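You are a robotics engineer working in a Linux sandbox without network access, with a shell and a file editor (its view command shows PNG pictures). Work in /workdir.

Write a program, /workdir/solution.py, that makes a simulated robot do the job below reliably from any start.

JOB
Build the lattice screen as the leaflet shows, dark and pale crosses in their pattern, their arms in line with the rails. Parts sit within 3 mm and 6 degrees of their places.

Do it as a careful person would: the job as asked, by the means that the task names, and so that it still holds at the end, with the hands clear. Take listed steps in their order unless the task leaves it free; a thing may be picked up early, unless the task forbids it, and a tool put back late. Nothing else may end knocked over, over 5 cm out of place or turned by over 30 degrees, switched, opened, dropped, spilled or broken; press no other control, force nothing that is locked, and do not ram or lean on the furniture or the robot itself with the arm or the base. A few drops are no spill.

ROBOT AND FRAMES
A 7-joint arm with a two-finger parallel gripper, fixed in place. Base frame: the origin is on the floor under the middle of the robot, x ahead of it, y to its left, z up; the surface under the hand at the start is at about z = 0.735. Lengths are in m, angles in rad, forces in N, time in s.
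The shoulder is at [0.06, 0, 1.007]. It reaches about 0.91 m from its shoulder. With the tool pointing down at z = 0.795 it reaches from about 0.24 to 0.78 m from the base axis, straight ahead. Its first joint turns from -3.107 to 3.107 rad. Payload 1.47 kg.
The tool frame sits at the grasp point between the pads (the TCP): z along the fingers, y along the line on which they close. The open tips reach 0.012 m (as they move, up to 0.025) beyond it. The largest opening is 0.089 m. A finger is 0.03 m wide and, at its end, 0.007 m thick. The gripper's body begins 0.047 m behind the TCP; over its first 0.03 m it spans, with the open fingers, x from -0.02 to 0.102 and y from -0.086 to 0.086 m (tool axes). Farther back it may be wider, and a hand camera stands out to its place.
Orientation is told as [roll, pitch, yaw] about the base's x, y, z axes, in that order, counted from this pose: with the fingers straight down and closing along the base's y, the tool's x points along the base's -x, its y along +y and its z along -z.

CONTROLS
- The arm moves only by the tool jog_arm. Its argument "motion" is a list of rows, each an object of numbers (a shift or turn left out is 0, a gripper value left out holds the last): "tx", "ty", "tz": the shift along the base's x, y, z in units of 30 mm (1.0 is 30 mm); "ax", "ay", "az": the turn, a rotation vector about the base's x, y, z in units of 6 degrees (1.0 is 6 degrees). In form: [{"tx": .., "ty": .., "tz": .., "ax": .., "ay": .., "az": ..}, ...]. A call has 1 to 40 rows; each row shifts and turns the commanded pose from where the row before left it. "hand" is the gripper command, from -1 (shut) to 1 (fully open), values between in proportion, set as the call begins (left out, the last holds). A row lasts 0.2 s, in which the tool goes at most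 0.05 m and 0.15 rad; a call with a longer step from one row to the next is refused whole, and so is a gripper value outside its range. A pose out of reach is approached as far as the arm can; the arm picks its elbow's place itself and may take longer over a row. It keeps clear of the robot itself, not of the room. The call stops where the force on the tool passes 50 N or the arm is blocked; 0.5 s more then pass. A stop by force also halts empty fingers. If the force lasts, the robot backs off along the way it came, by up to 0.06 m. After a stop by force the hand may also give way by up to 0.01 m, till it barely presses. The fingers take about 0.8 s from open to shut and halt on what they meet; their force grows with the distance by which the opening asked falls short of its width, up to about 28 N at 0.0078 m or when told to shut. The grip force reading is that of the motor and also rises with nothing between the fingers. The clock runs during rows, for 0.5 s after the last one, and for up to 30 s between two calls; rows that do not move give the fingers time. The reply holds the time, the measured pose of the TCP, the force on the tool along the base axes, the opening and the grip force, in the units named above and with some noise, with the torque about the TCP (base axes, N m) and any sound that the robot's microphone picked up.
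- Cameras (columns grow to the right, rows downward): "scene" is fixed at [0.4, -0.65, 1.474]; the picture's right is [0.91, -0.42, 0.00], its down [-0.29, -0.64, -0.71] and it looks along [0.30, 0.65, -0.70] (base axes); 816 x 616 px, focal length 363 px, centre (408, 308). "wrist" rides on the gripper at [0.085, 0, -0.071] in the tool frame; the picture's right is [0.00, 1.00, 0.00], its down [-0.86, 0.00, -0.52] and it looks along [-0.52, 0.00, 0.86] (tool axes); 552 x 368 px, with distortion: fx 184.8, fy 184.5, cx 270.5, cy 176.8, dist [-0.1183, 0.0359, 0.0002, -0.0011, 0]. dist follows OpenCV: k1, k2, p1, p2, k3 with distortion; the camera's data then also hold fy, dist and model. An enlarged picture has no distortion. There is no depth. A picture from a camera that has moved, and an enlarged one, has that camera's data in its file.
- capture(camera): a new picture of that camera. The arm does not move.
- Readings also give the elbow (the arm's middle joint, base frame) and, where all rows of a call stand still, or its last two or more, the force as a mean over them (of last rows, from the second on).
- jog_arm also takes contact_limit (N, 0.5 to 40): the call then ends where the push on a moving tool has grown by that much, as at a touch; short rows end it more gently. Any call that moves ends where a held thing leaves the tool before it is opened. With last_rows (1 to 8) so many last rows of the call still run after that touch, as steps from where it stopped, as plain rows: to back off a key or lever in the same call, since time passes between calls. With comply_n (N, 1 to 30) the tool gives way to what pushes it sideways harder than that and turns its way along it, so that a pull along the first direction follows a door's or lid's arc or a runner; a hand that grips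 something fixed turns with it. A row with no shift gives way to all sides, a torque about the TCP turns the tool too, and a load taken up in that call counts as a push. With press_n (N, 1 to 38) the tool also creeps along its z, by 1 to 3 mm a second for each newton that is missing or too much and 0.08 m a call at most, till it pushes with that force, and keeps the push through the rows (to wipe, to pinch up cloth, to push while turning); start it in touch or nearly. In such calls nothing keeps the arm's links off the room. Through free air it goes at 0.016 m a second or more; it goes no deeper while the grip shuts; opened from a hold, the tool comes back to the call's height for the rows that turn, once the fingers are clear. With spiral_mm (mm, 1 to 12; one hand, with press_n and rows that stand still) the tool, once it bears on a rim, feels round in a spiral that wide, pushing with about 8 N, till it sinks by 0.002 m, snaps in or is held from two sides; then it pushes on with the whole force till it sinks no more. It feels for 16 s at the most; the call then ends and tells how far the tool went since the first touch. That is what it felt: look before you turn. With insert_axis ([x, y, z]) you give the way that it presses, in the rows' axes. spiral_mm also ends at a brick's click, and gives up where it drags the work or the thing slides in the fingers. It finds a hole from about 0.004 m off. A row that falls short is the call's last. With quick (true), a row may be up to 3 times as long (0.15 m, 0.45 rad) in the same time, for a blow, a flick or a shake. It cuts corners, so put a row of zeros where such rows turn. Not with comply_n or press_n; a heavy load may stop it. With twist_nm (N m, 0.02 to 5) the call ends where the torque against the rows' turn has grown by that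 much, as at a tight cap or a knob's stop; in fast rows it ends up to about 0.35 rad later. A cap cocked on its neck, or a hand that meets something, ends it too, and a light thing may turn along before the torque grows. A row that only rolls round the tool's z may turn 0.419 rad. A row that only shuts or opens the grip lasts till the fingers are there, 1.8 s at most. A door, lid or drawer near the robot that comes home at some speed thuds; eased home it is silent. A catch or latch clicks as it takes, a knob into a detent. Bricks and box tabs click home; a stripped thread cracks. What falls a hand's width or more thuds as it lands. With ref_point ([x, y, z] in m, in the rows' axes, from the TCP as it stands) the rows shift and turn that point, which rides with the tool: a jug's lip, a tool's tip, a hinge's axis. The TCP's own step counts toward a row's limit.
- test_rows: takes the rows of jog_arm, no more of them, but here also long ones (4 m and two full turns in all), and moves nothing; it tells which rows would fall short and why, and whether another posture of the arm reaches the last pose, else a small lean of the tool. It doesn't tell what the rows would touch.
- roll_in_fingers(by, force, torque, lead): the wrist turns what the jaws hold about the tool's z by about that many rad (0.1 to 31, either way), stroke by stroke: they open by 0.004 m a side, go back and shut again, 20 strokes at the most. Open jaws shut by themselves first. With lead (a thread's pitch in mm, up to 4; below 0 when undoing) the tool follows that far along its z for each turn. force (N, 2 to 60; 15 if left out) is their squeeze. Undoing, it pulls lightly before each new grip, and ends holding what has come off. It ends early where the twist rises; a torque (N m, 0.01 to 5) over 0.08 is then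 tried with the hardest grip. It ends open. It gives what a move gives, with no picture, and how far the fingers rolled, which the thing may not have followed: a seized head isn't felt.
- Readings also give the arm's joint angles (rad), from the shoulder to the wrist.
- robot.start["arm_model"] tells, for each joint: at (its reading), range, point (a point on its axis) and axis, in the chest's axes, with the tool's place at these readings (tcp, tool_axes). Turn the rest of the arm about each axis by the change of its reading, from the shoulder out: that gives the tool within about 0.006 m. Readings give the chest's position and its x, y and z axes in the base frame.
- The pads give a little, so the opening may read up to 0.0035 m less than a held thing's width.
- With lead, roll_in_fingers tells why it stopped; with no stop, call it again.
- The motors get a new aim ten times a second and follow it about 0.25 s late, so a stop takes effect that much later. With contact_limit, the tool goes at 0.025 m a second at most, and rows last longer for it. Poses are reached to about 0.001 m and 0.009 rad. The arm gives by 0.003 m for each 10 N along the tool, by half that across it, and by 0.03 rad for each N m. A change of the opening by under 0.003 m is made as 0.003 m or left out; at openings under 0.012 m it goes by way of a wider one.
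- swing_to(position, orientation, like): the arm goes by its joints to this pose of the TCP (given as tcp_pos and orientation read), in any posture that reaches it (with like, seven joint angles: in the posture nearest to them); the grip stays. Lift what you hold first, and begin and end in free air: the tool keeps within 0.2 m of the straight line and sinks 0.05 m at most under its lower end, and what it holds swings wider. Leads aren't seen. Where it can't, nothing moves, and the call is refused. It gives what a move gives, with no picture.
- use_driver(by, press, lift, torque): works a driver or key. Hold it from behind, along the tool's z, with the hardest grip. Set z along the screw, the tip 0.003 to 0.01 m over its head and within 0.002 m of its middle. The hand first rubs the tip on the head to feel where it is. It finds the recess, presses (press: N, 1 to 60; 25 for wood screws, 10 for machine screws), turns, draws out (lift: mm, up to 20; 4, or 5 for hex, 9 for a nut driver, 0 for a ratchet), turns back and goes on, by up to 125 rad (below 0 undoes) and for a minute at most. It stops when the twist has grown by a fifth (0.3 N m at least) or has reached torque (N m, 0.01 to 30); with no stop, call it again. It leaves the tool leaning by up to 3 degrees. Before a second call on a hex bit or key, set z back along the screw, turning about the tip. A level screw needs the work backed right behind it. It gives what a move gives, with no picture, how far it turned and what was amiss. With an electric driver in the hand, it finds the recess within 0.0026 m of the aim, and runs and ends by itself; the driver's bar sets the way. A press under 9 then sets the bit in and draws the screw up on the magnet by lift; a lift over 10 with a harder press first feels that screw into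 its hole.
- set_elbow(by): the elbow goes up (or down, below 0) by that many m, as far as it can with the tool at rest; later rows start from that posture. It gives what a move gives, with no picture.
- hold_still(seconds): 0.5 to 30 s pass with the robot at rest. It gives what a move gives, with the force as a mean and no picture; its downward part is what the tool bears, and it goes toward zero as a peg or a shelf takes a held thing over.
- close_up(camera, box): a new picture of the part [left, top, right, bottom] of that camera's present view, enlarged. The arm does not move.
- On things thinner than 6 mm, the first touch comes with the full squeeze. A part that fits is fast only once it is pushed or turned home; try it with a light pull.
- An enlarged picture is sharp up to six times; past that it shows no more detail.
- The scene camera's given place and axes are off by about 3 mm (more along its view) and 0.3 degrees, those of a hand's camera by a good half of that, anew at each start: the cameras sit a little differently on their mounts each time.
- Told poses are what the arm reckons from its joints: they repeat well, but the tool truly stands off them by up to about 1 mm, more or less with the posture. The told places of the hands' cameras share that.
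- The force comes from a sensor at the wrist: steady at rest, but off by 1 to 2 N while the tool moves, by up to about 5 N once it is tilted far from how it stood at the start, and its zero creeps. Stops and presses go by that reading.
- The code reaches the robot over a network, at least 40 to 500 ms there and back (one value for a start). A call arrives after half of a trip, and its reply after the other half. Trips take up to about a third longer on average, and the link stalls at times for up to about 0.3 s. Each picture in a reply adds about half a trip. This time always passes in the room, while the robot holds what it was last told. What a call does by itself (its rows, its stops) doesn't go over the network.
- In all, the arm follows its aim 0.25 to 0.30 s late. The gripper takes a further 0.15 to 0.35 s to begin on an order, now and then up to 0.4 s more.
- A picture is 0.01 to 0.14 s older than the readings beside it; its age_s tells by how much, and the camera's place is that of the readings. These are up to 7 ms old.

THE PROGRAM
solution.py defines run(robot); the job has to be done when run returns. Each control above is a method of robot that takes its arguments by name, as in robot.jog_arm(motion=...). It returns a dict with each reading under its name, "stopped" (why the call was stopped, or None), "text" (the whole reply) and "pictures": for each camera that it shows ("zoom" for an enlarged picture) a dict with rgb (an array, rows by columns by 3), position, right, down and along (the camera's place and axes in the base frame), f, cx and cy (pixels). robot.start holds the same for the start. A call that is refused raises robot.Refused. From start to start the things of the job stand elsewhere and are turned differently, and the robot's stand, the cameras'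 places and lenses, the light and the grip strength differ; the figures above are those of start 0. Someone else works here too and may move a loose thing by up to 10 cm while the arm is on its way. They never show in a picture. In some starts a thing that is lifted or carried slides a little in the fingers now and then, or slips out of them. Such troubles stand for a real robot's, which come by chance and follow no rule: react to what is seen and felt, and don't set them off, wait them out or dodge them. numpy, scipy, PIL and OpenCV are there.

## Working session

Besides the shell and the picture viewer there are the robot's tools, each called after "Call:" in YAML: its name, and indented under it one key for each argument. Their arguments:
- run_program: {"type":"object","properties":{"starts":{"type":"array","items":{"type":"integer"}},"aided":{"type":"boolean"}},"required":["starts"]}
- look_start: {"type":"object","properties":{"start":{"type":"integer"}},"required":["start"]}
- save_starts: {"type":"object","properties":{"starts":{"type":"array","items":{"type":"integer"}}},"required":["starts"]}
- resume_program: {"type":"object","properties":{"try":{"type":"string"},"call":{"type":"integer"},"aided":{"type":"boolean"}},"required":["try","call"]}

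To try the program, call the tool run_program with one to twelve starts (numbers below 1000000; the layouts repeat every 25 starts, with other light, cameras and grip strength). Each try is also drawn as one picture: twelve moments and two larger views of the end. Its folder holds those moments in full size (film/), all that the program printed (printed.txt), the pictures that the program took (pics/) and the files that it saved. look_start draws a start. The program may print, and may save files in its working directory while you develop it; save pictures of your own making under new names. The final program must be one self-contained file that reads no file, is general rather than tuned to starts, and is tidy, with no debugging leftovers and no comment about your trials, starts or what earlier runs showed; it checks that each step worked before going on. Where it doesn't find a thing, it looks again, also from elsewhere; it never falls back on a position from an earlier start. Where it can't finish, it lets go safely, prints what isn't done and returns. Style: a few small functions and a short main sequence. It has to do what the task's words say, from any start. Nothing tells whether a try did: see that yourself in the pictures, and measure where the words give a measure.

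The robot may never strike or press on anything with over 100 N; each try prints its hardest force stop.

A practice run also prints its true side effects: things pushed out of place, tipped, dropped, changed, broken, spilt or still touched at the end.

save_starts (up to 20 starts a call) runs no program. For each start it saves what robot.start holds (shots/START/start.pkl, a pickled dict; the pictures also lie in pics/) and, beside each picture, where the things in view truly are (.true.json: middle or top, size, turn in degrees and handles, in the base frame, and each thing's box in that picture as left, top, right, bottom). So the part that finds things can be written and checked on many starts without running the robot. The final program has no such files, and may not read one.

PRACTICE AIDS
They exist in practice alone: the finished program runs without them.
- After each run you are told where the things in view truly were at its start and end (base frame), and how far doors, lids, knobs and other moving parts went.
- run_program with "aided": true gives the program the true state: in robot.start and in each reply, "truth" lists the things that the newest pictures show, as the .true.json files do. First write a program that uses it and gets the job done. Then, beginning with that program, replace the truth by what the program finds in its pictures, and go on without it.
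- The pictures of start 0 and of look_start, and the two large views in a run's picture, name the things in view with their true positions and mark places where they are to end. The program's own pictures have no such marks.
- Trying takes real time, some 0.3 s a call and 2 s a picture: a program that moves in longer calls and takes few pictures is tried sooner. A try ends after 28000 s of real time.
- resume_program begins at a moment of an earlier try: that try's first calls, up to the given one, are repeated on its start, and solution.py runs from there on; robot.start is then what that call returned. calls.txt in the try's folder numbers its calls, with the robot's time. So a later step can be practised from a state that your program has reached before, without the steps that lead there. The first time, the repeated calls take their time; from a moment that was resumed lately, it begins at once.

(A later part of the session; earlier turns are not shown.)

```bash
cd /workdir; cat src/b_vision.py src/c_arm.py
```

```text
# ---------------------------------------------------------------- pictures

def sample(image, pixels):
    """The image's values at these pixels, zero outside it."""
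    flat = pixels.reshape(-1, 2).astype(np.float32)
    padded = np.pad(flat, ((0, -len(flat) % 1024 or 1024), (0, 0))).reshape(-1, 1024, 2)
    values = cv2.remap(image, padded, None, cv2.INTER_LINEAR).reshape(padded.size // 2, -1)
    return values[:len(flat)].reshape(pixels.shape[:-1] + values.shape[1:])


class View:
    """An undistorted picture of the hand camera with its edge strengths."""

    mount = np.eye(4)       # how the camera truly sits, against its told place

    def __init__(self, rgb, told, f, centre, free):
        """free tells for each pixel how far ahead of the camera the hand blocks the sight."""
        self.told, self.f, self.centre, self.free = told, f, centre, free.astype(np.float32)
        self.rgb = rgb.astype(np.float32)
        level = cv2.GaussianBlur(self.rgb.mean(axis=2), (0, 0), 4)[..., None] + 25
        gx, gy = (cv2.Sobel(self.rgb, cv2.CV_32F, *d) / (8 * level) for d in ((1, 0), (0, 1)))
        self.tensor = np.dstack([(gx * gx - gy * gy).sum(2), 2 * (gx * gy).sum(2),
                                 (gx * gx + gy * gy).sum(2)])
        self.faint = max(0.015 ** 2, 6 * np.quantile(self.tensor[..., 2], 0.3))
        self.spreads = {}

    @classmethod
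    def taken(cls, picture, gap):
        told = frame(picture["position"], picture["right"], picture["down"], picture["along"])
        told[:3, :3] = Rotation.from_matrix(told[:3, :3]).as_matrix()
        f, centre = picture["f"], np.array([picture["cx"], picture["cy"]]) - 0.5
        height, width = picture["rgb"].shape[:2]
        pixels = grid(np.arange(1.5, height, 4), np.arange(1.5, width, 4))[:, ::-1]
        rays = np.c_[(pixels - centre) / f, np.ones(len(pixels))] @ WRIST_CAMERA[:3, :3].T + 1e-9
        walls = hand_boxes(gap)[:-2] + np.array([-MM, MM]) - WRIST_CAMERA[:3, 3, None]
        hits = walls / rays[:, None, :, None]
        enter, leave = hits.min(axis=3).max(axis=2), hits.max(axis=3).min(axis=2)
        free = np.where((enter < leave) & (enter > 0), enter, 9).min(axis=1).reshape(-1, (width + 2) // 4)
        free = cv2.resize(free, (width, height), interpolation=cv2.INTER_NEAREST)
        free[:3] = free[-3:] = free[:, :3] = free[:, -3:] = 0
        rgb = cv2.GaussianBlur(picture["rgb"].astype(np.float32), (0, 0), 0.8)
        return cls(rgb, told, f, centre, cv2.erode(free, np.ones((3, 3))))

    def plumb(self, height, step):
        """The same sight by a camera that looks straight down, with pixels of step metres there."""
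        eye = self.camera[:3, 3]
        upright = frame(eye, X, -Y, -Z)
        f, half = (eye[2] - height) / step, int(1.4 * (eye[2] - height) / step)
        offsets = (grid(*[np.arange(2 * half)] * 2)[:, ::-1] - half).reshape(2 * half, -1, 2)
        pixels = self.project(apply(upright, np.dstack([offsets / f, np.ones(offsets.shape[:2])])))
        free = sample(self.free, pixels)[..., 0] * (np.linalg.norm(offsets, axis=2) < half)
        x, y, w, h = cv2.boundingRect((free > 1).astype(np.uint8))
        part = np.s_[y:y + h, x:x + w]
        rgb = cv2.remap(self.rgb, pixels[part].astype(np.float32), None, cv2.INTER_LINEAR,
                        borderMode=cv2.BORDER_REPLICATE)
        view = View(rgb, upright @ inverse(View.mount), f, half - np.array([x, y]), free[part])
        view.faint = self.faint * (self.f / f) ** 2
        return view

    def behind(self, things):
        """The same view, in which these things block the sight as well."""
        view = copy.copy(self)
        view.spreads = {}
        for thing in things:
            local = apply(inverse(self.camera) @ thing.pose, thing.shape.points)
            pixels = np.round(self.pixels(local)).astype(int)
            shown = ((pixels >= 0) & (pixels < self.free.shape[::-1])).all(axis=1) & (local[:, 2] > 0.02)
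            if shown.any():
                depth = np.full_like(self.free, 9)
                np.minimum.at(depth, tuple(pixels[shown].T[::-1]), local[shown, 2].astype(np.float32) + 3 * MM)
                width = 2 * round(1.6 * MM * self.f / np.median(local[shown, 2])) + 1
                view.free = np.minimum(view.free, cv2.erode(depth, np.ones((width, width))))
        return view

    @property
    def camera(self):
        return self.told @ View.mount

    def pixels(self, local):
        return self.centre + self.f * local[..., :2] / np.maximum(local[..., 2:], 1e-3)

    def project(self, points):
        return self.pixels(apply(inverse(self.camera), points))

    def sees(self, points):
        local = apply(inverse(self.camera), points)
        return sample(self.free, self.pixels(local))[..., 0] > np.maximum(local[..., 2], 0.01)

    def scale(self, point):
        """Pixels to a metre at that point."""
        return self.f / max(apply(inverse(self.camera), point)[2], 0.02)

    def answers(self, slack):
        """For each of eight directions, how clearly such an edge lies within slack pixels."""
        slack = int(np.clip(round(slack), 0, 12))
        if slack not in self.spreads:
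            energy, free = self.tensor[..., 2:] + 1e-12, self.free[..., None] > 1
            angles = np.arange(8) * np.pi / 4
            aligned = self.tensor[..., :2] @ np.float32([np.cos(angles), np.sin(angles)]) / energy
            edges = np.maximum(2 * aligned - 1, 0) * energy / (energy + 1.5 * self.faint) * free
            disc = cv2.getStructuringElement(cv2.MORPH_ELLIPSE, (2 * slack + 1,) * 2)
            near = cv2.GaussianBlur(cv2.dilate(edges.astype(np.float32), disc), (0, 0), 0.5 + 0.4 * slack)
            near -= 0.9 * cv2.blur(near, (9 + 4 * slack,) * 2)
            self.spreads[slack] = (100 * near * free).astype(np.int8).transpose(2, 0, 1)
        return self.spreads[slack]


def picture_normals(points, tangents):
    """Unit normals in the picture of edges that are given in the camera's frame."""
    along = tangents[..., :2] * points[..., 2:] - points[..., :2] * tangents[..., 2:]
    return unit(np.stack([-along[..., 1], along[..., 0]], -1))


def doubled(normals):
    x, y = normals[..., 0], normals[..., 1]
    return np.stack([x * x - y * y, 2 * x * y], -1)


def match_edges(view, shape, where, reach):
    """Seeks the picture's edge across each outline sample, up to reach metres off.

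    Gives the samples in the camera's frame, how each pixel offset changes with its sample's
    place, the offsets found, and their clearness from 0 to 1.
    """
    to_camera = inverse(view.camera) @ where
    edges = shape.outline(inverse(to_camera)[:3, 3])
    points, tangents = apply(to_camera, edges[:, :3]), edges[:, 3:] @ to_camera[:3, :3].T
    kept = view.sees(apply(where, edges[:, :3])) & (abs((unit(points) * tangents).sum(1)) < 0.97)
    points, tangents = points[kept], tangents[kept]
    normals = picture_normals(points, tangents)
    span = max(reach * view.scale(where[:3, 3]), 2.5)
    steps = np.arange(-np.ceil(span), np.ceil(span) + 0.1, 0.5)
    found = sample(view.tensor, view.pixels(points)[:, None] + normals[:, None] * steps[:, None])
    aligned = (found[..., :2] * doubled(normals)[:, None]).sum(-1)
    strength = np.maximum(aligned - 0.6 * found[..., 2], 0) / 0.4
    peak = (strength[:, 1:-1] >= strength[:, :-2]) & (strength[:, 1:-1] > strength[:, 2:])
    clear = strength[:, 1:-1] / (strength[:, 1:-1] + view.faint) * peak
    best = np.argmax(clear * strength[:, 1:-1] ** 0.1 * np.exp(-(steps[1:-1] / span) ** 2), axis=1)
    rows = np.arange(len(points))
    left, middle, right = (np.sqrt(strength[rows, best + k]) for k in range(3))
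    between = np.clip((left - right) / (left - 2 * middle + right - 1e-9) / 2, -0.5, 0.5)
    slopes = np.c_[normals, -(normals * points[:, :2]).sum(1) / points[:, 2]] * view.f / points[:, 2:]
    return points, slopes, steps[best + 1] + between / 2, clear[rows, best]


def edge_equations(view, shape, where, reach):
    """Weighted equations in a nudge of the part (six unknowns) and of the camera (six more)."""
    points, slopes, offsets, clear = match_edges(view, shape, where, reach)
    scale = view.scale(where[:3, 3])
    outer = slopes @ view.camera[:3, :3].T
    arms = apply(view.camera, points) - where[:3, 3]
    rows = np.hstack([outer, np.cross(arms, outer), -slopes, -np.cross(points, slopes)])
    weights = np.sqrt(clear) / (1 + (offsets / max(reach * scale / 2.5, 0.9)) ** 2) / 3
    agree = clear * np.exp(-(offsets / max(0.4 * MM * scale, 1.0)) ** 2)
    return rows * weights[:, None], offsets * weights, agree


def fit(shape, where, views, shift=20, turn=30, axes=np.eye(4), reaches=(2.5, 2, 1.5, 1, 0.7, 0.7)):
    """Refines a pose on the pictures. Gives it and the share of its outline that they bear out.

    shift (mm) and turn (degrees) tell how far off the given pose may be, along each of the axes.
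    """
    start, agree = where, np.zeros(0)
    doubt = np.r_[np.ones(3) * shift * MM, np.ones(3) * turn * DEG]
    trust = np.kron(np.eye(2), axes[:3, :3].T) / doubt[:, None]
    for reach in reaches:
        sets = [edge_equations(view, shape, where, reach * MM) for view in views]
        rows, offsets, agree = (np.concatenate(column) for column in zip(*sets))
        step = np.linalg.lstsq(np.vstack([rows[:, :6], trust]),
                               np.r_[offsets, trust @ np.concatenate(difference(where, start))],
                               rcond=None)[0]
        where = nudged(where, step[:3], step[3:])
    return where, agree.sum() / max(len(agree), 100)


def calibrate(sightings):
    """Fits the camera's mount together with the poses of (shape, pose, views) sightings."""
    poses = [where for _, where, _ in sightings]
    doubt = np.array([2 * MM] * 3 + [0.25 * DEG] * 3)
    for reach in (7, 6, 5, 4, 3, 2, 1.5, 1, 0.7, 0.7):
        size = 6 * len(poses) + 6
        normal, right = np.eye(size), np.zeros(size)
        for i, (shape, _, views) in enumerate(sightings):
            at = np.r_[6 * i:6 * i + 6, size - 6:size]
            for view in views:
                rows, offsets, _ = edge_equations(view, shape, poses[i], reach * MM)
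                normal[np.ix_(at, at)] += rows.T @ rows / 10
                right[at] += rows.T @ offsets / 10
        normal[-6:, -6:] += np.diag(doubt ** -2.0)
        right[-6:] -= np.concatenate(difference(np.eye(4), View.mount)) / doubt ** 2
        steps = np.linalg.solve(normal, right).reshape(-1, 2, 3)
        poses = [nudged(where, *step) for where, step in zip(poses, steps)]
        View.mount = View.mount @ pose(*steps[-1])
    return poses


def sketched(view, shape, poses):
    """Pixels and edge directions of the shape's sketch in each of many poses."""
    local = (inverse(view.camera) @ poses).astype(np.float32)
    turns, places = local[:, :3, :3], local[:, None, :3, 3]
    sketch = shape.sketch(unit(-(places @ turns)[:, 0]))
    points = sketch[..., :3] @ turns.transpose(0, 2, 1) + places
    normals = picture_normals(points, sketch[..., 3:] @ turns.transpose(0, 2, 1))
    directions = np.round(np.arctan2(normals[..., 1], normals[..., 0]) * 8 / np.pi).astype(int) % 8
    return np.round(view.pixels(points)).astype(int), directions


def rate(shape, poses, views, slack):
    """How well each of many poses lays the outline on the pictures' edges."""
    total, count = np.zeros(len(poses)), np.zeros(len(poses))
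    for view in views:
        pixels, directions = sketched(view, shape, poses)
        x, y = np.clip(pixels, 0, np.array(view.free.shape[::-1]) - 1).transpose(2, 0, 1)
        total += view.answers(slack * view.scale(poses[0, :3, 3]))[directions, y, x].sum(1) / 100
        count += (view.free[y, x] > 1).sum(1)
    return total / np.maximum(count, 0.6 * Shape.SAMPLES * min(len(views), 2))


def climb(shape, where, views, shift, turn, slacks=(2, 2, 1, 1)):
    """Moves a rough pose uphill by random trials of shrinking spread; gives it and its rating."""
    random = np.random.default_rng(0)
    for round_, slack in enumerate(slacks):
        trials = random.normal(size=(2, 120, 3)) * random.random((2, 120, 1)) * 0.7 ** round_
        trials[:, 0] = 0
        poses = nudged(where, trials[0] * shift, trials[1] * turn)
        ratings = rate(shape, poses, views, slack * MM)
        where = poses[ratings.argmax()]
    return where, ratings.max()


# ---------------------------------------------------------------- arm

class Linkage:
    """The arm's kinematics, with the elbow up and as little swivel as may be."""

    def __init__(self, start):
        model = start["arm_model"]
        chest = frame(start["chest position"], *start["chest axes"])
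        self.at, self.range = np.array(model["at"]), np.array(model["range"])
        self.points = apply(chest, model["point"])
        self.axes = unit(np.array(model["axis"]) @ chest[:3, :3].T)
        self.tool = chest @ frame(model["tcp"], *model["tool_axes"])
        self.shoulder = self.points[0]

    def forward(self, angles):
        """Tool poses, and the points and axes of the joints, for rows of joint angles."""
        link, points, axes = pose(np.zeros((len(angles), 3))), [], []
        for point, axis, turn in zip(self.points, self.axes, (angles - self.at).T):
            points.append(link[:, :3, :3] @ point + link[:, :3, 3])
            axes.append(link[:, :3, :3] @ axis)
            link = link @ pose(point, turn[:, None] * axis) @ pose(-point)
        return link @ self.tool, np.stack(points, 1), np.stack(axes, 1)

    def solve(self, tools):
        """Joint angles for tool poses, and whether each lies well within reach."""
        place = tools[:, :3, 3] - 0.2 * tools[:, :3, 2] - self.shoulder
        azimuth = np.arctan2(place[:, 1], place[:, 0])
        angles = np.tile([0, 0.3, 0, 1.6, 0, 1.3, 0], (len(tools), 1))
        angles[:, 0] = azimuth
        angles[:, 6] = azimuth - np.arctan2(tools[:, 1, 0] + tools[:, 0, 1], tools[:, 0, 0] - tools[:, 1, 1])
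        ease = np.array([0, 0, 2e-5, 0, 4e-6, 0, 0])
        for _ in range(14):
            reached, points, axes = self.forward(angles)
            turn = Rotation.from_matrix(tools[:, :3, :3] @ reached[:, :3, :3].transpose(0, 2, 1))
            error = np.c_[tools[:, :3, 3] - reached[:, :3, 3], 0.3 * turn.as_rotvec()]
            slopes = np.dstack([np.cross(axes, reached[:, None, :3, 3] - points), 0.3 * axes])
            step = np.linalg.solve(slopes @ slopes.transpose(0, 2, 1) + np.diag(ease + 1e-5),
                                   slopes @ error[..., None] - (ease * angles)[..., None])[..., 0]
            angles += step / np.maximum(1, abs(step).max(axis=1, keepdims=True) / 0.5)
            angles[:, 3] = np.maximum(angles[:, 3], 0.45)
        angles[:, 6] = (angles[:, 6] + np.pi) % (2 * np.pi) - np.pi
        within = (angles > self.range[:, 0] + 0.06) & (angles < self.range[:, 1] - 0.06)
        within[:, [2, 4]] &= abs(angles[:, [2, 4]]) < (0.7, 1.4)
        return angles, within.all(axis=1) & (np.linalg.norm(error, axis=1) < MM)


class Mishap(Exception):
    """Something is not as it was thought to be; the robot has to look again."""


class Arm:
    """Moves the robot and takes pictures with its hand camera."""

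    def __init__(self, robot):
        self.robot, self.linkage = robot, Linkage(robot.start)
        self.read(robot.start)
        self.aim = self.tool

    def read(self, reply):
        self.reply, self.gap = reply, reply["finger_gap"]
        turn = Rotation.from_euler("xyz", reply["orientation"]).as_rotvec()
        self.tool = pose(reply["tcp_pos"], turn) @ DOWN
        note("   ", reply["clock"], reply["tcp_pos"], reply["orientation"], "F", reply["force"], "gap", self.gap, "j", reply["joint angles"][2], reply["joint angles"][6], reply["stopped"] and reply["text"])

    def follow(self, poses, **options):
        """Goes through the poses, one to a row; tells whether nothing stopped the arm."""
        calls = -(-len(poses) // 40)
        for chunk in np.array_split(np.array(poses), calls):
            steps = [difference(a, b) for a, b in zip([self.aim, *chunk], chunk)]
            rows = [dict(zip(("tx", "ty", "tz", "ax", "ay", "az"),
                             np.r_[shift / 0.03, turn / (6 * DEG)].tolist())) for shift, turn in steps]
            self.read(self.robot.jog_arm(motion=rows, **options))
            if self.reply["stopped"]:
                self.aim = self.tool
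                return False
            self.aim = chunk[-1]
        return True

    def glide(self, target, pace=20 * MM, rest=1, **options):
        """Goes straight to the target by pace metres a row; tells whether nothing stopped it."""
        shift, turn = difference(self.aim, target)
        count = int(max(np.linalg.norm(shift) / pace, np.linalg.norm(turn) / 0.1)) + 1
        shares = np.minimum(np.arange(1, count + rest + 1) / count, 1)[:, None]
        return self.follow(nudged(self.aim, shares * shift, shares * turn), **options)

    def reached(self, target):
        shift, turn = difference(self.tool, target)
        return np.linalg.norm(shift) < 2 * MM and np.linalg.norm(turn) < 1.2 * DEG

    def move(self, target, **options):
        """Goes straight to the target through free air, and makes sure that it is there."""
        for _ in range(3):
            if not self.glide(target, **options):
                break
            if self.reached(target):
                return
            self.aim = self.tool
            self.raise_elbow()
        raise Mishap(f"the arm did not reach its aim: {self.reply['stopped']}")

    def raise_elbow(self):
        """Undoes the swivel that the elbow takes on in long moves."""
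        angles = self.linkage.solve(self.tool[None])[0]
        elbow = self.linkage.forward(angles)[1][0, 3]
        if np.linalg.norm(elbow - self.reply["elbow"]) > 0.05:
            note("elbow off", elbow - self.reply["elbow"], angles)
            self.read(self.robot.set_elbow(by=0.2))
            note("elbow now", elbow - self.reply["elbow"])

    def grip(self, gap):
        hand = float(np.clip(gap / 0.0444 - 1, -1, 1))
        self.follow([self.aim], hand=hand)

    def picture(self, box):
        return View.taken(self.robot.close_up(camera="wrist", box=box)["pictures"]["zoom"], self.gap)

    def picture_of(self, points):
        """An enlarged picture that shows as many of the points as it can."""
        local = apply(inverse(self.tool @ WRIST_CAMERA), points)
        flat = local[:, :2] / np.maximum(local[:, 2:], 0.02)
        flat /= np.maximum(1, np.linalg.norm(flat, axis=1, keepdims=True) / 1.5)
        square = (flat ** 2).sum(axis=1, keepdims=True)
        pixels = (270.5, 176.8) + 184.7 * flat * (1 - 0.118 * square + 0.036 * square ** 2)
        size = np.array([552, 368])
        half = size / 2 * np.clip(((np.ptp(pixels, axis=0) + 12) / size).max(), 0.17, 0.85)
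        middle = np.clip((pixels.min(axis=0) + pixels.max(axis=0)) / 2, half + 1, size - half - 1)
        return self.picture(np.r_[middle - half, middle + half].tolist())
```

```bash
cd /workdir; cat src/d_find.py src/e_plan.py
```

```text
# ---------------------------------------------------------------- finding things

TABLE, MAT = 0.735, 0.744
LYING = pose(turn=90 * DEG * X)
# How things may rest: kind, lean, height of the middle in mm, and the turns to try in degrees.
RESTS = [("cross", np.eye(4), 34, range(0, 180, 22)), ("cross", LYING, 10, range(0, 180, 10)),
         ("finial", np.eye(4), 22, [0]), ("finial", LYING, 10, range(0, 360, 15)),
         ("crest", np.eye(4), 24, range(0, 180, 6)), ("crest", LYING, 7, range(0, 360, 8)),
         ("rail", np.eye(4), 9, range(0, 180, 3)), ("rail", LYING, 13, range(0, 180, 3)),
         ("foot", np.eye(4), 25, range(0, 180, 3))]
GUESSES = {"cross": 60, "finial": 30, "crest": 25, "rail": 30, "foot": 8}
SURE = {"cross": 0.26, "finial": 0.34, "crest": 0.5, "rail": 0.58, "foot": 0.4, "rack": 0.5, "long rack": 0.5}


def scan(view, rests, wanted):
    """Slides sketches of resting things over one picture; gives (rating, kind, pose) of the best."""
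    block, border = 48, 160
    view = view.plumb(MAT + 0.02, MM)
    answers = np.pad(view.answers(2), ((0, 0), (border, border + block), (border, border + block)))
    height, width = np.array(answers.shape[1:]) // 2
    phases = answers[:, :2 * height, :2 * width].reshape(8, height, 2, width, 2).transpose(2, 4, 0, 1, 3)
    windows = np.lib.stride_tricks.sliding_window_view(phases.copy(), (block // 2,) * 2, axis=(3, 4))
    eye, found = view.camera[:3, 3], []
    corners = [(x, y) for x, y in grid(*(np.arange(0, size, block) for size in view.free.shape[::-1]))
               if view.free[y:y + block, x:x + block].max() > 1]
    for kind, lean, lift, turns in rests:
        leans = pose(turn=np.outer(turns, Z) * DEG) @ lean
        depth = eye[2] - MAT - lift * MM
        for corner in corners:
            middle = apply(view.camera, np.r_[(np.add(corner, block / 2) - view.centre) / view.f, 1] * depth)
            if not wanted(middle):
                continue
            pixels, directions = sketched(view, SHAPES[kind], nudged(leans, middle))
            x, y = np.clip(pixels - block // 2 + border, 0,
                           (2 * width - block - 1, 2 * height - block - 1)).transpose(2, 0, 1)
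            ratings = windows[y % 2, x % 2, directions, y // 2, x // 2].sum(axis=1, dtype=np.int16)
            k, row, column = np.unravel_index(ratings.argmax(), ratings.shape)
            shift = np.array([2 * column - block / 2, block / 2 - 2 * row, 0]) * depth / view.f
            found.append((ratings.max() / 100 / Shape.SAMPLES, kind, nudged(leans[k], middle + shift), eye))
    return found


@dataclass(eq=False)
class Thing:
    kind: str
    pose: np.ndarray
    support: float = 1.0
    dark: bool = False

    @property
    def shape(self):
        return SHAPES[self.kind]

    @property
    def place(self):
        return self.pose[:3, 3]

    @property
    def points(self):
        return apply(self.pose, self.shape.points)

    @property
    def sureness(self):
        """Above 1 where the pictures bear the thing out."""
        return self.support / SURE[self.kind]

    def overlaps(self, other):
        if np.linalg.norm(self.place - other.place) > self.shape.size + other.shape.size:
            return False
        inside = other.shape.contains(apply(inverse(other.pose) @ self.pose, self.shape.filling))
        return inside.sum() > 0.12 * min(len(self.shape.filling), len(other.shape.filling))

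    def tone(self, views):
        """How bright the thing's middle looks."""
        points = apply(self.pose, lattice(-4 * MM * np.ones(3), 4 * MM * np.ones(3), 2 * MM))
        return np.median([np.median(sample(view.rgb, view.project(points))[:, 1])
                          for view in best_views(views, self.kind, self.pose)])


def best_views(views, kind, where, count=5):
    """The views that show most of the thing, and largest."""
    points = apply(where, SHAPES[kind].skin[::5])
    shares = [view.sees(points).mean() for view in views]
    order = np.argsort([-share ** 2 * view.scale(where[:3, 3]) for share, view in zip(shares, views)])
    return [views[i] for i in order if shares[i] > 0.5][:count]


def confirm(kind, where, eye, views):
    """Follows up a guess from one picture in all those that show the place."""
    shape, views = SHAPES[kind], best_views(views, kind, where)
    if not views:
        return Thing(kind, where, 0)
    sight = (where[:3, 3] - eye) / (where[2, 3] - eye[2])
    poses = nudged(where, np.outer(np.arange(-12, 40, 2) * MM, sight))
    where = poses[rate(shape, poses, views, 2 * MM).argmax()]
    where, _ = climb(shape, where, views, 3 * MM, 7 * MM / shape.size)
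    slides = (0, -50, 50) if kind in ("rail", "foot") else (0,)
    return max((Thing(kind, *fit(shape, where @ pose(slide * MM * X), views)) for slide in slides),
               key=lambda thing: thing.support)


def search(views, rests, wanted):
    """The things that these pictures show at wanted places, surest first, some of them twice."""
    guesses = sorted((guess for view in views for guess in scan(view, rests, wanted)), key=lambda g: -g[0])
    tried, found = {kind: [] for kind in SHAPES}, []
    for _, kind, where, eye in guesses:
        known = any(np.linalg.norm(other[:2, 3] - where[:2, 3]) < 12 * MM
                    and (abs((other[:3, :3] * where[:3, :3]).sum(axis=0))[[0, 2]] > 0.9).all()
                    for other in tried[kind])
        if not known and len(tried[kind]) < GUESSES[kind]:
            tried[kind].append(where)
            found.append(confirm(kind, where, eye, views))
    return sorted((thing for thing in found if thing.sureness > 1), key=lambda thing: -thing.sureness)


# ---------------------------------------------------------------- planning

class Relief:
    """The height of all that stands on the table, swollen by a range of safety margins."""

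    CELL, CORNER, CELLS = 2 * MM, -0.5, 800
    MARGINS = np.array([0, 2, 4, 8, 14, 22]) * MM
    LINK = 70 * MM

    def __init__(self, things, table):
        height = np.full((self.CELLS, self.CELLS), table, np.float32)
        for thing in things:
            points = thing.points
            np.maximum.at(height, self.cells(points), points[:, 2].astype(np.float32))
        layers = []
        for wider, margin in zip(np.diff(np.r_[self.MARGINS, self.LINK]), np.r_[self.MARGINS[1:], self.LINK]):
            width = 2 * round(wider / self.CELL) + 1
            height = cv2.dilate(height, cv2.getStructuringElement(cv2.MORPH_ELLIPSE, (width, width)))
            layers.append(height + np.float32(0.75 * margin))
        self.layers, self.for_links = np.dstack(layers[:-1]), layers[-1]

    def cells(self, points):
        cells = np.clip((points[..., :2] - self.CORNER) / self.CELL, 0, self.CELLS - 1).astype(int)
        return cells[..., 0], cells[..., 1]

    def margin(self, points):
        """For each set of points, the widest of the margins that it keeps."""
        kept = (points[..., 2:] > self.layers[self.cells(points)]).all(axis=-2)
        return self.MARGINS[kept.sum(axis=-1)]

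    def margin_at(self, poses, points):
        return self.margin(points @ poses[..., :3, :3].swapaxes(-1, -2) + poses[..., None, :3, 3])

    def admits(self, linkage, tools):
        """Joint angles for the tool poses, and whether the arm gets there with its links clear."""
        angles, reached = linkage.solve(tools)
        joints = linkage.forward(angles)[1]
        ends = np.stack([joints[:, 6], backed(tools, 0.26)[:, :3, 3], joints[:, 5], joints[:, 3]], axis=1)
        points = np.linspace(ends[:, :-1], ends[:, 1:], 12)
        clear = (points[..., 2] > self.for_links[self.cells(points)]).all(axis=(0, 2))
        return angles, reached & clear & (abs(angles[:, 6]) < 2.75)


@dataclass
class Grasp:
    """A way to hold a part: the tool's pose in the part's frame, and the openings for it."""
    tool: np.ndarray
    width: float
    opening: float
    cost: float
    firm: bool


def grasp(kind, touch, width, turn, pitch, roll, depth, aside):
    """The fingers close on the point touch, depth from their tips and aside of their middle."""
    tool = (pose(np.array(touch) * MM, turn * DEG * Z) @ pose(turn=pitch * DEG * Y) @ pose(turn=roll * DEG * X)
            @ DOWN @ pose((aside * MM, 0, depth * MM - fingertip(width * MM))))
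    x, y, z = apply(inverse(tool), SHAPES[kind].skin).T / MM
    tip = fingertip(width * MM) / MM
    between, passed = y[(abs(x) < 15.5) & (z < tip + 0.5)], y[(abs(x) < 17) & (z < tip + 2)]
    if ((z < -43) & (x > -65)).any() or (not roll and np.ptp(between) > width + 0.3):
        return None
    middle = (between.min() + between.max()) / 2 if roll else 0
    opening = 2 * np.ceil(abs(passed - middle).max() + 6)
    firm = not (roll or aside or touch[0] or width == 16) and abs(pitch) <= 30 and depth >= 6
    cost = (abs(pitch) + 3 * abs(roll) + abs(touch[0]) / 3 + abs(aside) - 2 * depth + opening / 2) / 30
    return Grasp(tool @ pose(middle * MM * Y), width * MM, opening * MM, cost + (not firm), firm)


@functools.cache
def grasps(kind):
    """All the ways to hold a part of this kind."""
    sides, around, straight = (0, 180), range(0, 360, 15), [0]
    pitches, steep = range(-45, 46, 15), range(-75, 76, 15)
    corners = [(9, 0), (6, 9), (6, -9), (4, 10), (4, -10)]
    options = {
        "cross": [([(0, 0, 0)], [20.3], sides, pitches, straight, [(9, 0)]),
                  ([(0, 0, 24.5)], [16], around, steep, straight, corners)],
        "finial": [([(0, 0, 5.6)], [20], around, steep, straight, corners)],
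        "rail": [([(x, 0, 0) for x in (0, -40, 40, -75, 75)], [26], sides, pitches, (0, -8, 8, -15, 15),
                  [(6, 0), (3, 0), (0, 0), (0, 8), (0, -8), (-2, 8), (-2, -8)])],
        "crest": [([(0, 0, 0), (-22, 0, -2), (22, 0, -2)], [14], sides, pitches, range(-30, 31, 10),
                   [(12, 0), (7, 0)])],
    }[kind]
    found = (grasp(kind, *choice[:-1], *choice[-1]) for option in options for choice in itertools.product(*option))
    return [one for one in found if one]


def alike(kind, where):
    """The poses in which the part looks the same, as far as its grasps don't cover them."""
    return [where, where @ pose(turn=np.pi * X)] if kind in ("cross", "rail") else [where]


def strain(tools, angles):
    """How awkward these tool poses are."""
    return slant(tools) + 2 * np.maximum(abs(angles[:, 6]) - 2, 0) + np.maximum(0.9 - angles[:, 3], 0)


def crowding(margin):
    return np.interp(margin / MM, (2, 4, 8, 14), (1.2, 0.6, 0.2, 0))


def workable(linkage, relief, tools, back):
    """The strain of each tool pose; infinite if the arm can't take it or back off from it."""
    upright = np.flatnonzero(tools[:, 2, 2] < -0.45)
    costs = np.full(len(tools), np.inf)
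    if len(upright):
        angles, admitted = relief.admits(linkage, tools[upright])
        admitted &= relief.admits(linkage, backed(tools[upright], back))[1]
        costs[upright[admitted]] = strain(tools[upright], angles)[admitted]
    return costs


def leeway(relief, tool, opening):
    """The margin that the open hand keeps on its way to and from this pose."""
    way = np.array([backed(tool, back * MM) for back in (0, 6, 12, 20, 30, 42)])
    return relief.margin_at(way, hand_points(opening)).min()


def pickups(linkage, relief, thing, firm):
    """The ways to take the thing from where it is, as (cost, pose of the thing, grasp), best first."""
    options = [(where, one) for where in alike(thing.kind, thing.pose) for one in grasps(thing.kind)
               if one.firm or not firm]
    tools = np.array([where @ one.tool for where, one in options])
    possible = np.flatnonzero((relief.margin_at(tools, hand_points(0.03)[::12]) > 0) | firm)
    costs = workable(linkage, relief, tools[possible], APPROACH) + [options[i][1].cost for i in possible]
    found = []
    for i, cost in sorted(zip(possible, costs), key=lambda pair: pair[1]):
        if cost == np.inf or (len(found) > 12 and cost > found[12][0]):
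            break
        margin = leeway(relief, tools[i], options[i][1].opening)
        if margin > 0:
            found = sorted(found + [(cost + crowding(margin), *options[i])], key=lambda way: way[0])
    return found


def delivery(linkage, relief, goals, tool_in_part, opening):
    """The best of the (cost, pose) goals for a part that is held like this, or None."""
    tools = np.array([where for _, where in goals]) @ tool_in_part
    costs = workable(linkage, relief, tools, RETREAT) + [cost for cost, _ in goals]
    best = None
    for i in np.argsort(costs):
        if costs[i] == np.inf or (best and costs[i] > best[0]):
            break
        margin, above = leeway(relief, tools[i], opening), nudged(tools[i], HOVER * Z)
        if margin > 0 and relief.admits(linkage, above[None])[1][0]:
            best = min(best or (np.inf,), (costs[i] + crowding(margin), goals[i][1]), key=lambda goal: goal[0])
    return best


def sweep(linkage, ends, corners, pace, turning):
    """Tool poses through the corners (x, y, z, share of the turn) between two sets of joint angles."""
    swing = abs(ends[1] - ends[0]) @ (0.5, 0.3, 0.3, 0.3, 0.5, 0.5, 1)
    steps = []
    for a, b in zip(corners, corners[1:]):
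        count = int(np.ceil(max(np.linalg.norm(b[:3] - a[:3]) / pace, (b[3] - a[3]) * swing / turning)))
        steps += [*np.linspace(a, b, count + 1)[1:], b]
    steps = np.array(steps)
    tools = linkage.forward(ends[0] + steps[:, 3:] * (ends[1] - ends[0]))[0]
    tools[:, :3, 3] = steps[:, :3]
    return tools


def ways_between(start, goal, detours):
    """Lists of corners from one place to another, shortest and lowest first."""
    ways = []
    for rise, lift, drop, detour in itertools.product((0, 15, 30, 50, 80, 120, 170, 230, 300), (1, 0), (1, 0),
                                                      [None, *detours]):
        height = min(start[2], goal[2]) + rise * MM
        first, last = (np.r_[p[:2], max(p[2], height * up)] for p, up in ((start, lift), (goal, drop)))
        middle = [first, last] if detour is None else [first, np.r_[detour[:2], height], last]
        done = np.cumsum([0] + [np.linalg.norm(b - a) + 1e-6 for a, b in zip(middle, middle[1:])])
        corners = np.c_[[start, *middle, goal], np.r_[0, done / done[-1], 1]]
        corners = corners[np.r_[True, np.abs(np.diff(corners, axis=0)).max(axis=1) > 1e-7]]
        length = np.linalg.norm(np.diff(corners[:, :3], axis=0), axis=1).sum()
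        ways.append((round(length + 0.5 * corners[:, 2].max() + 0.01 * len(corners), 6), corners))
    return [corners for _, corners in sorted(dict(ways).items(), key=lambda way: way[0])]


def route(linkage, relief, start, goal, body, detours):
    """Rows of tool poses that take the body's points clear of everything to the goal, or None."""
    ends = linkage.solve(np.array([start, goal]))[0]
    near = relief.margin_at(np.array([start, goal]), body)
    for wish, corners in itertools.product((22 * MM, 8 * MM), ways_between(start[:3, 3], goal[:3, 3], detours)):
        tools = sweep(linkage, ends, corners, 8 * MM, 0.06)
        needs = [wish]
        for end, margin in zip((start, goal), near):
            aside = np.linalg.norm(tools[:, :2, 3] - end[:2, 3], axis=1)
            turned = np.linalg.norm(tools[:, :3, :3] - end[:3, :3], axis=(1, 2))
            needs.append(margin + 0.3 * aside + 0.02 * turned)
        need = functools.reduce(np.minimum, needs)
        need = Relief.MARGINS[np.searchsorted(Relief.MARGINS, need + 1e-6) - 1]
        if all((relief.margin_at(tools[::skip], body) >= need[::skip]).all() for skip in (8, 1)):
            angles, admitted = relief.admits(linkage, tools)
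            away = np.linalg.norm(tools[:, :3, 3] - start[:3, 3], axis=1) > 0.03
            if admitted[away].all() and abs(np.diff(angles[:, 6])).max() < 1:
                return [*sweep(linkage, ends, corners, 30 * MM, 0.13)[:-1], goal]
    return None


APPROACH, RETREAT, HOVER = 55 * MM, 45 * MM, 16 * MM
```

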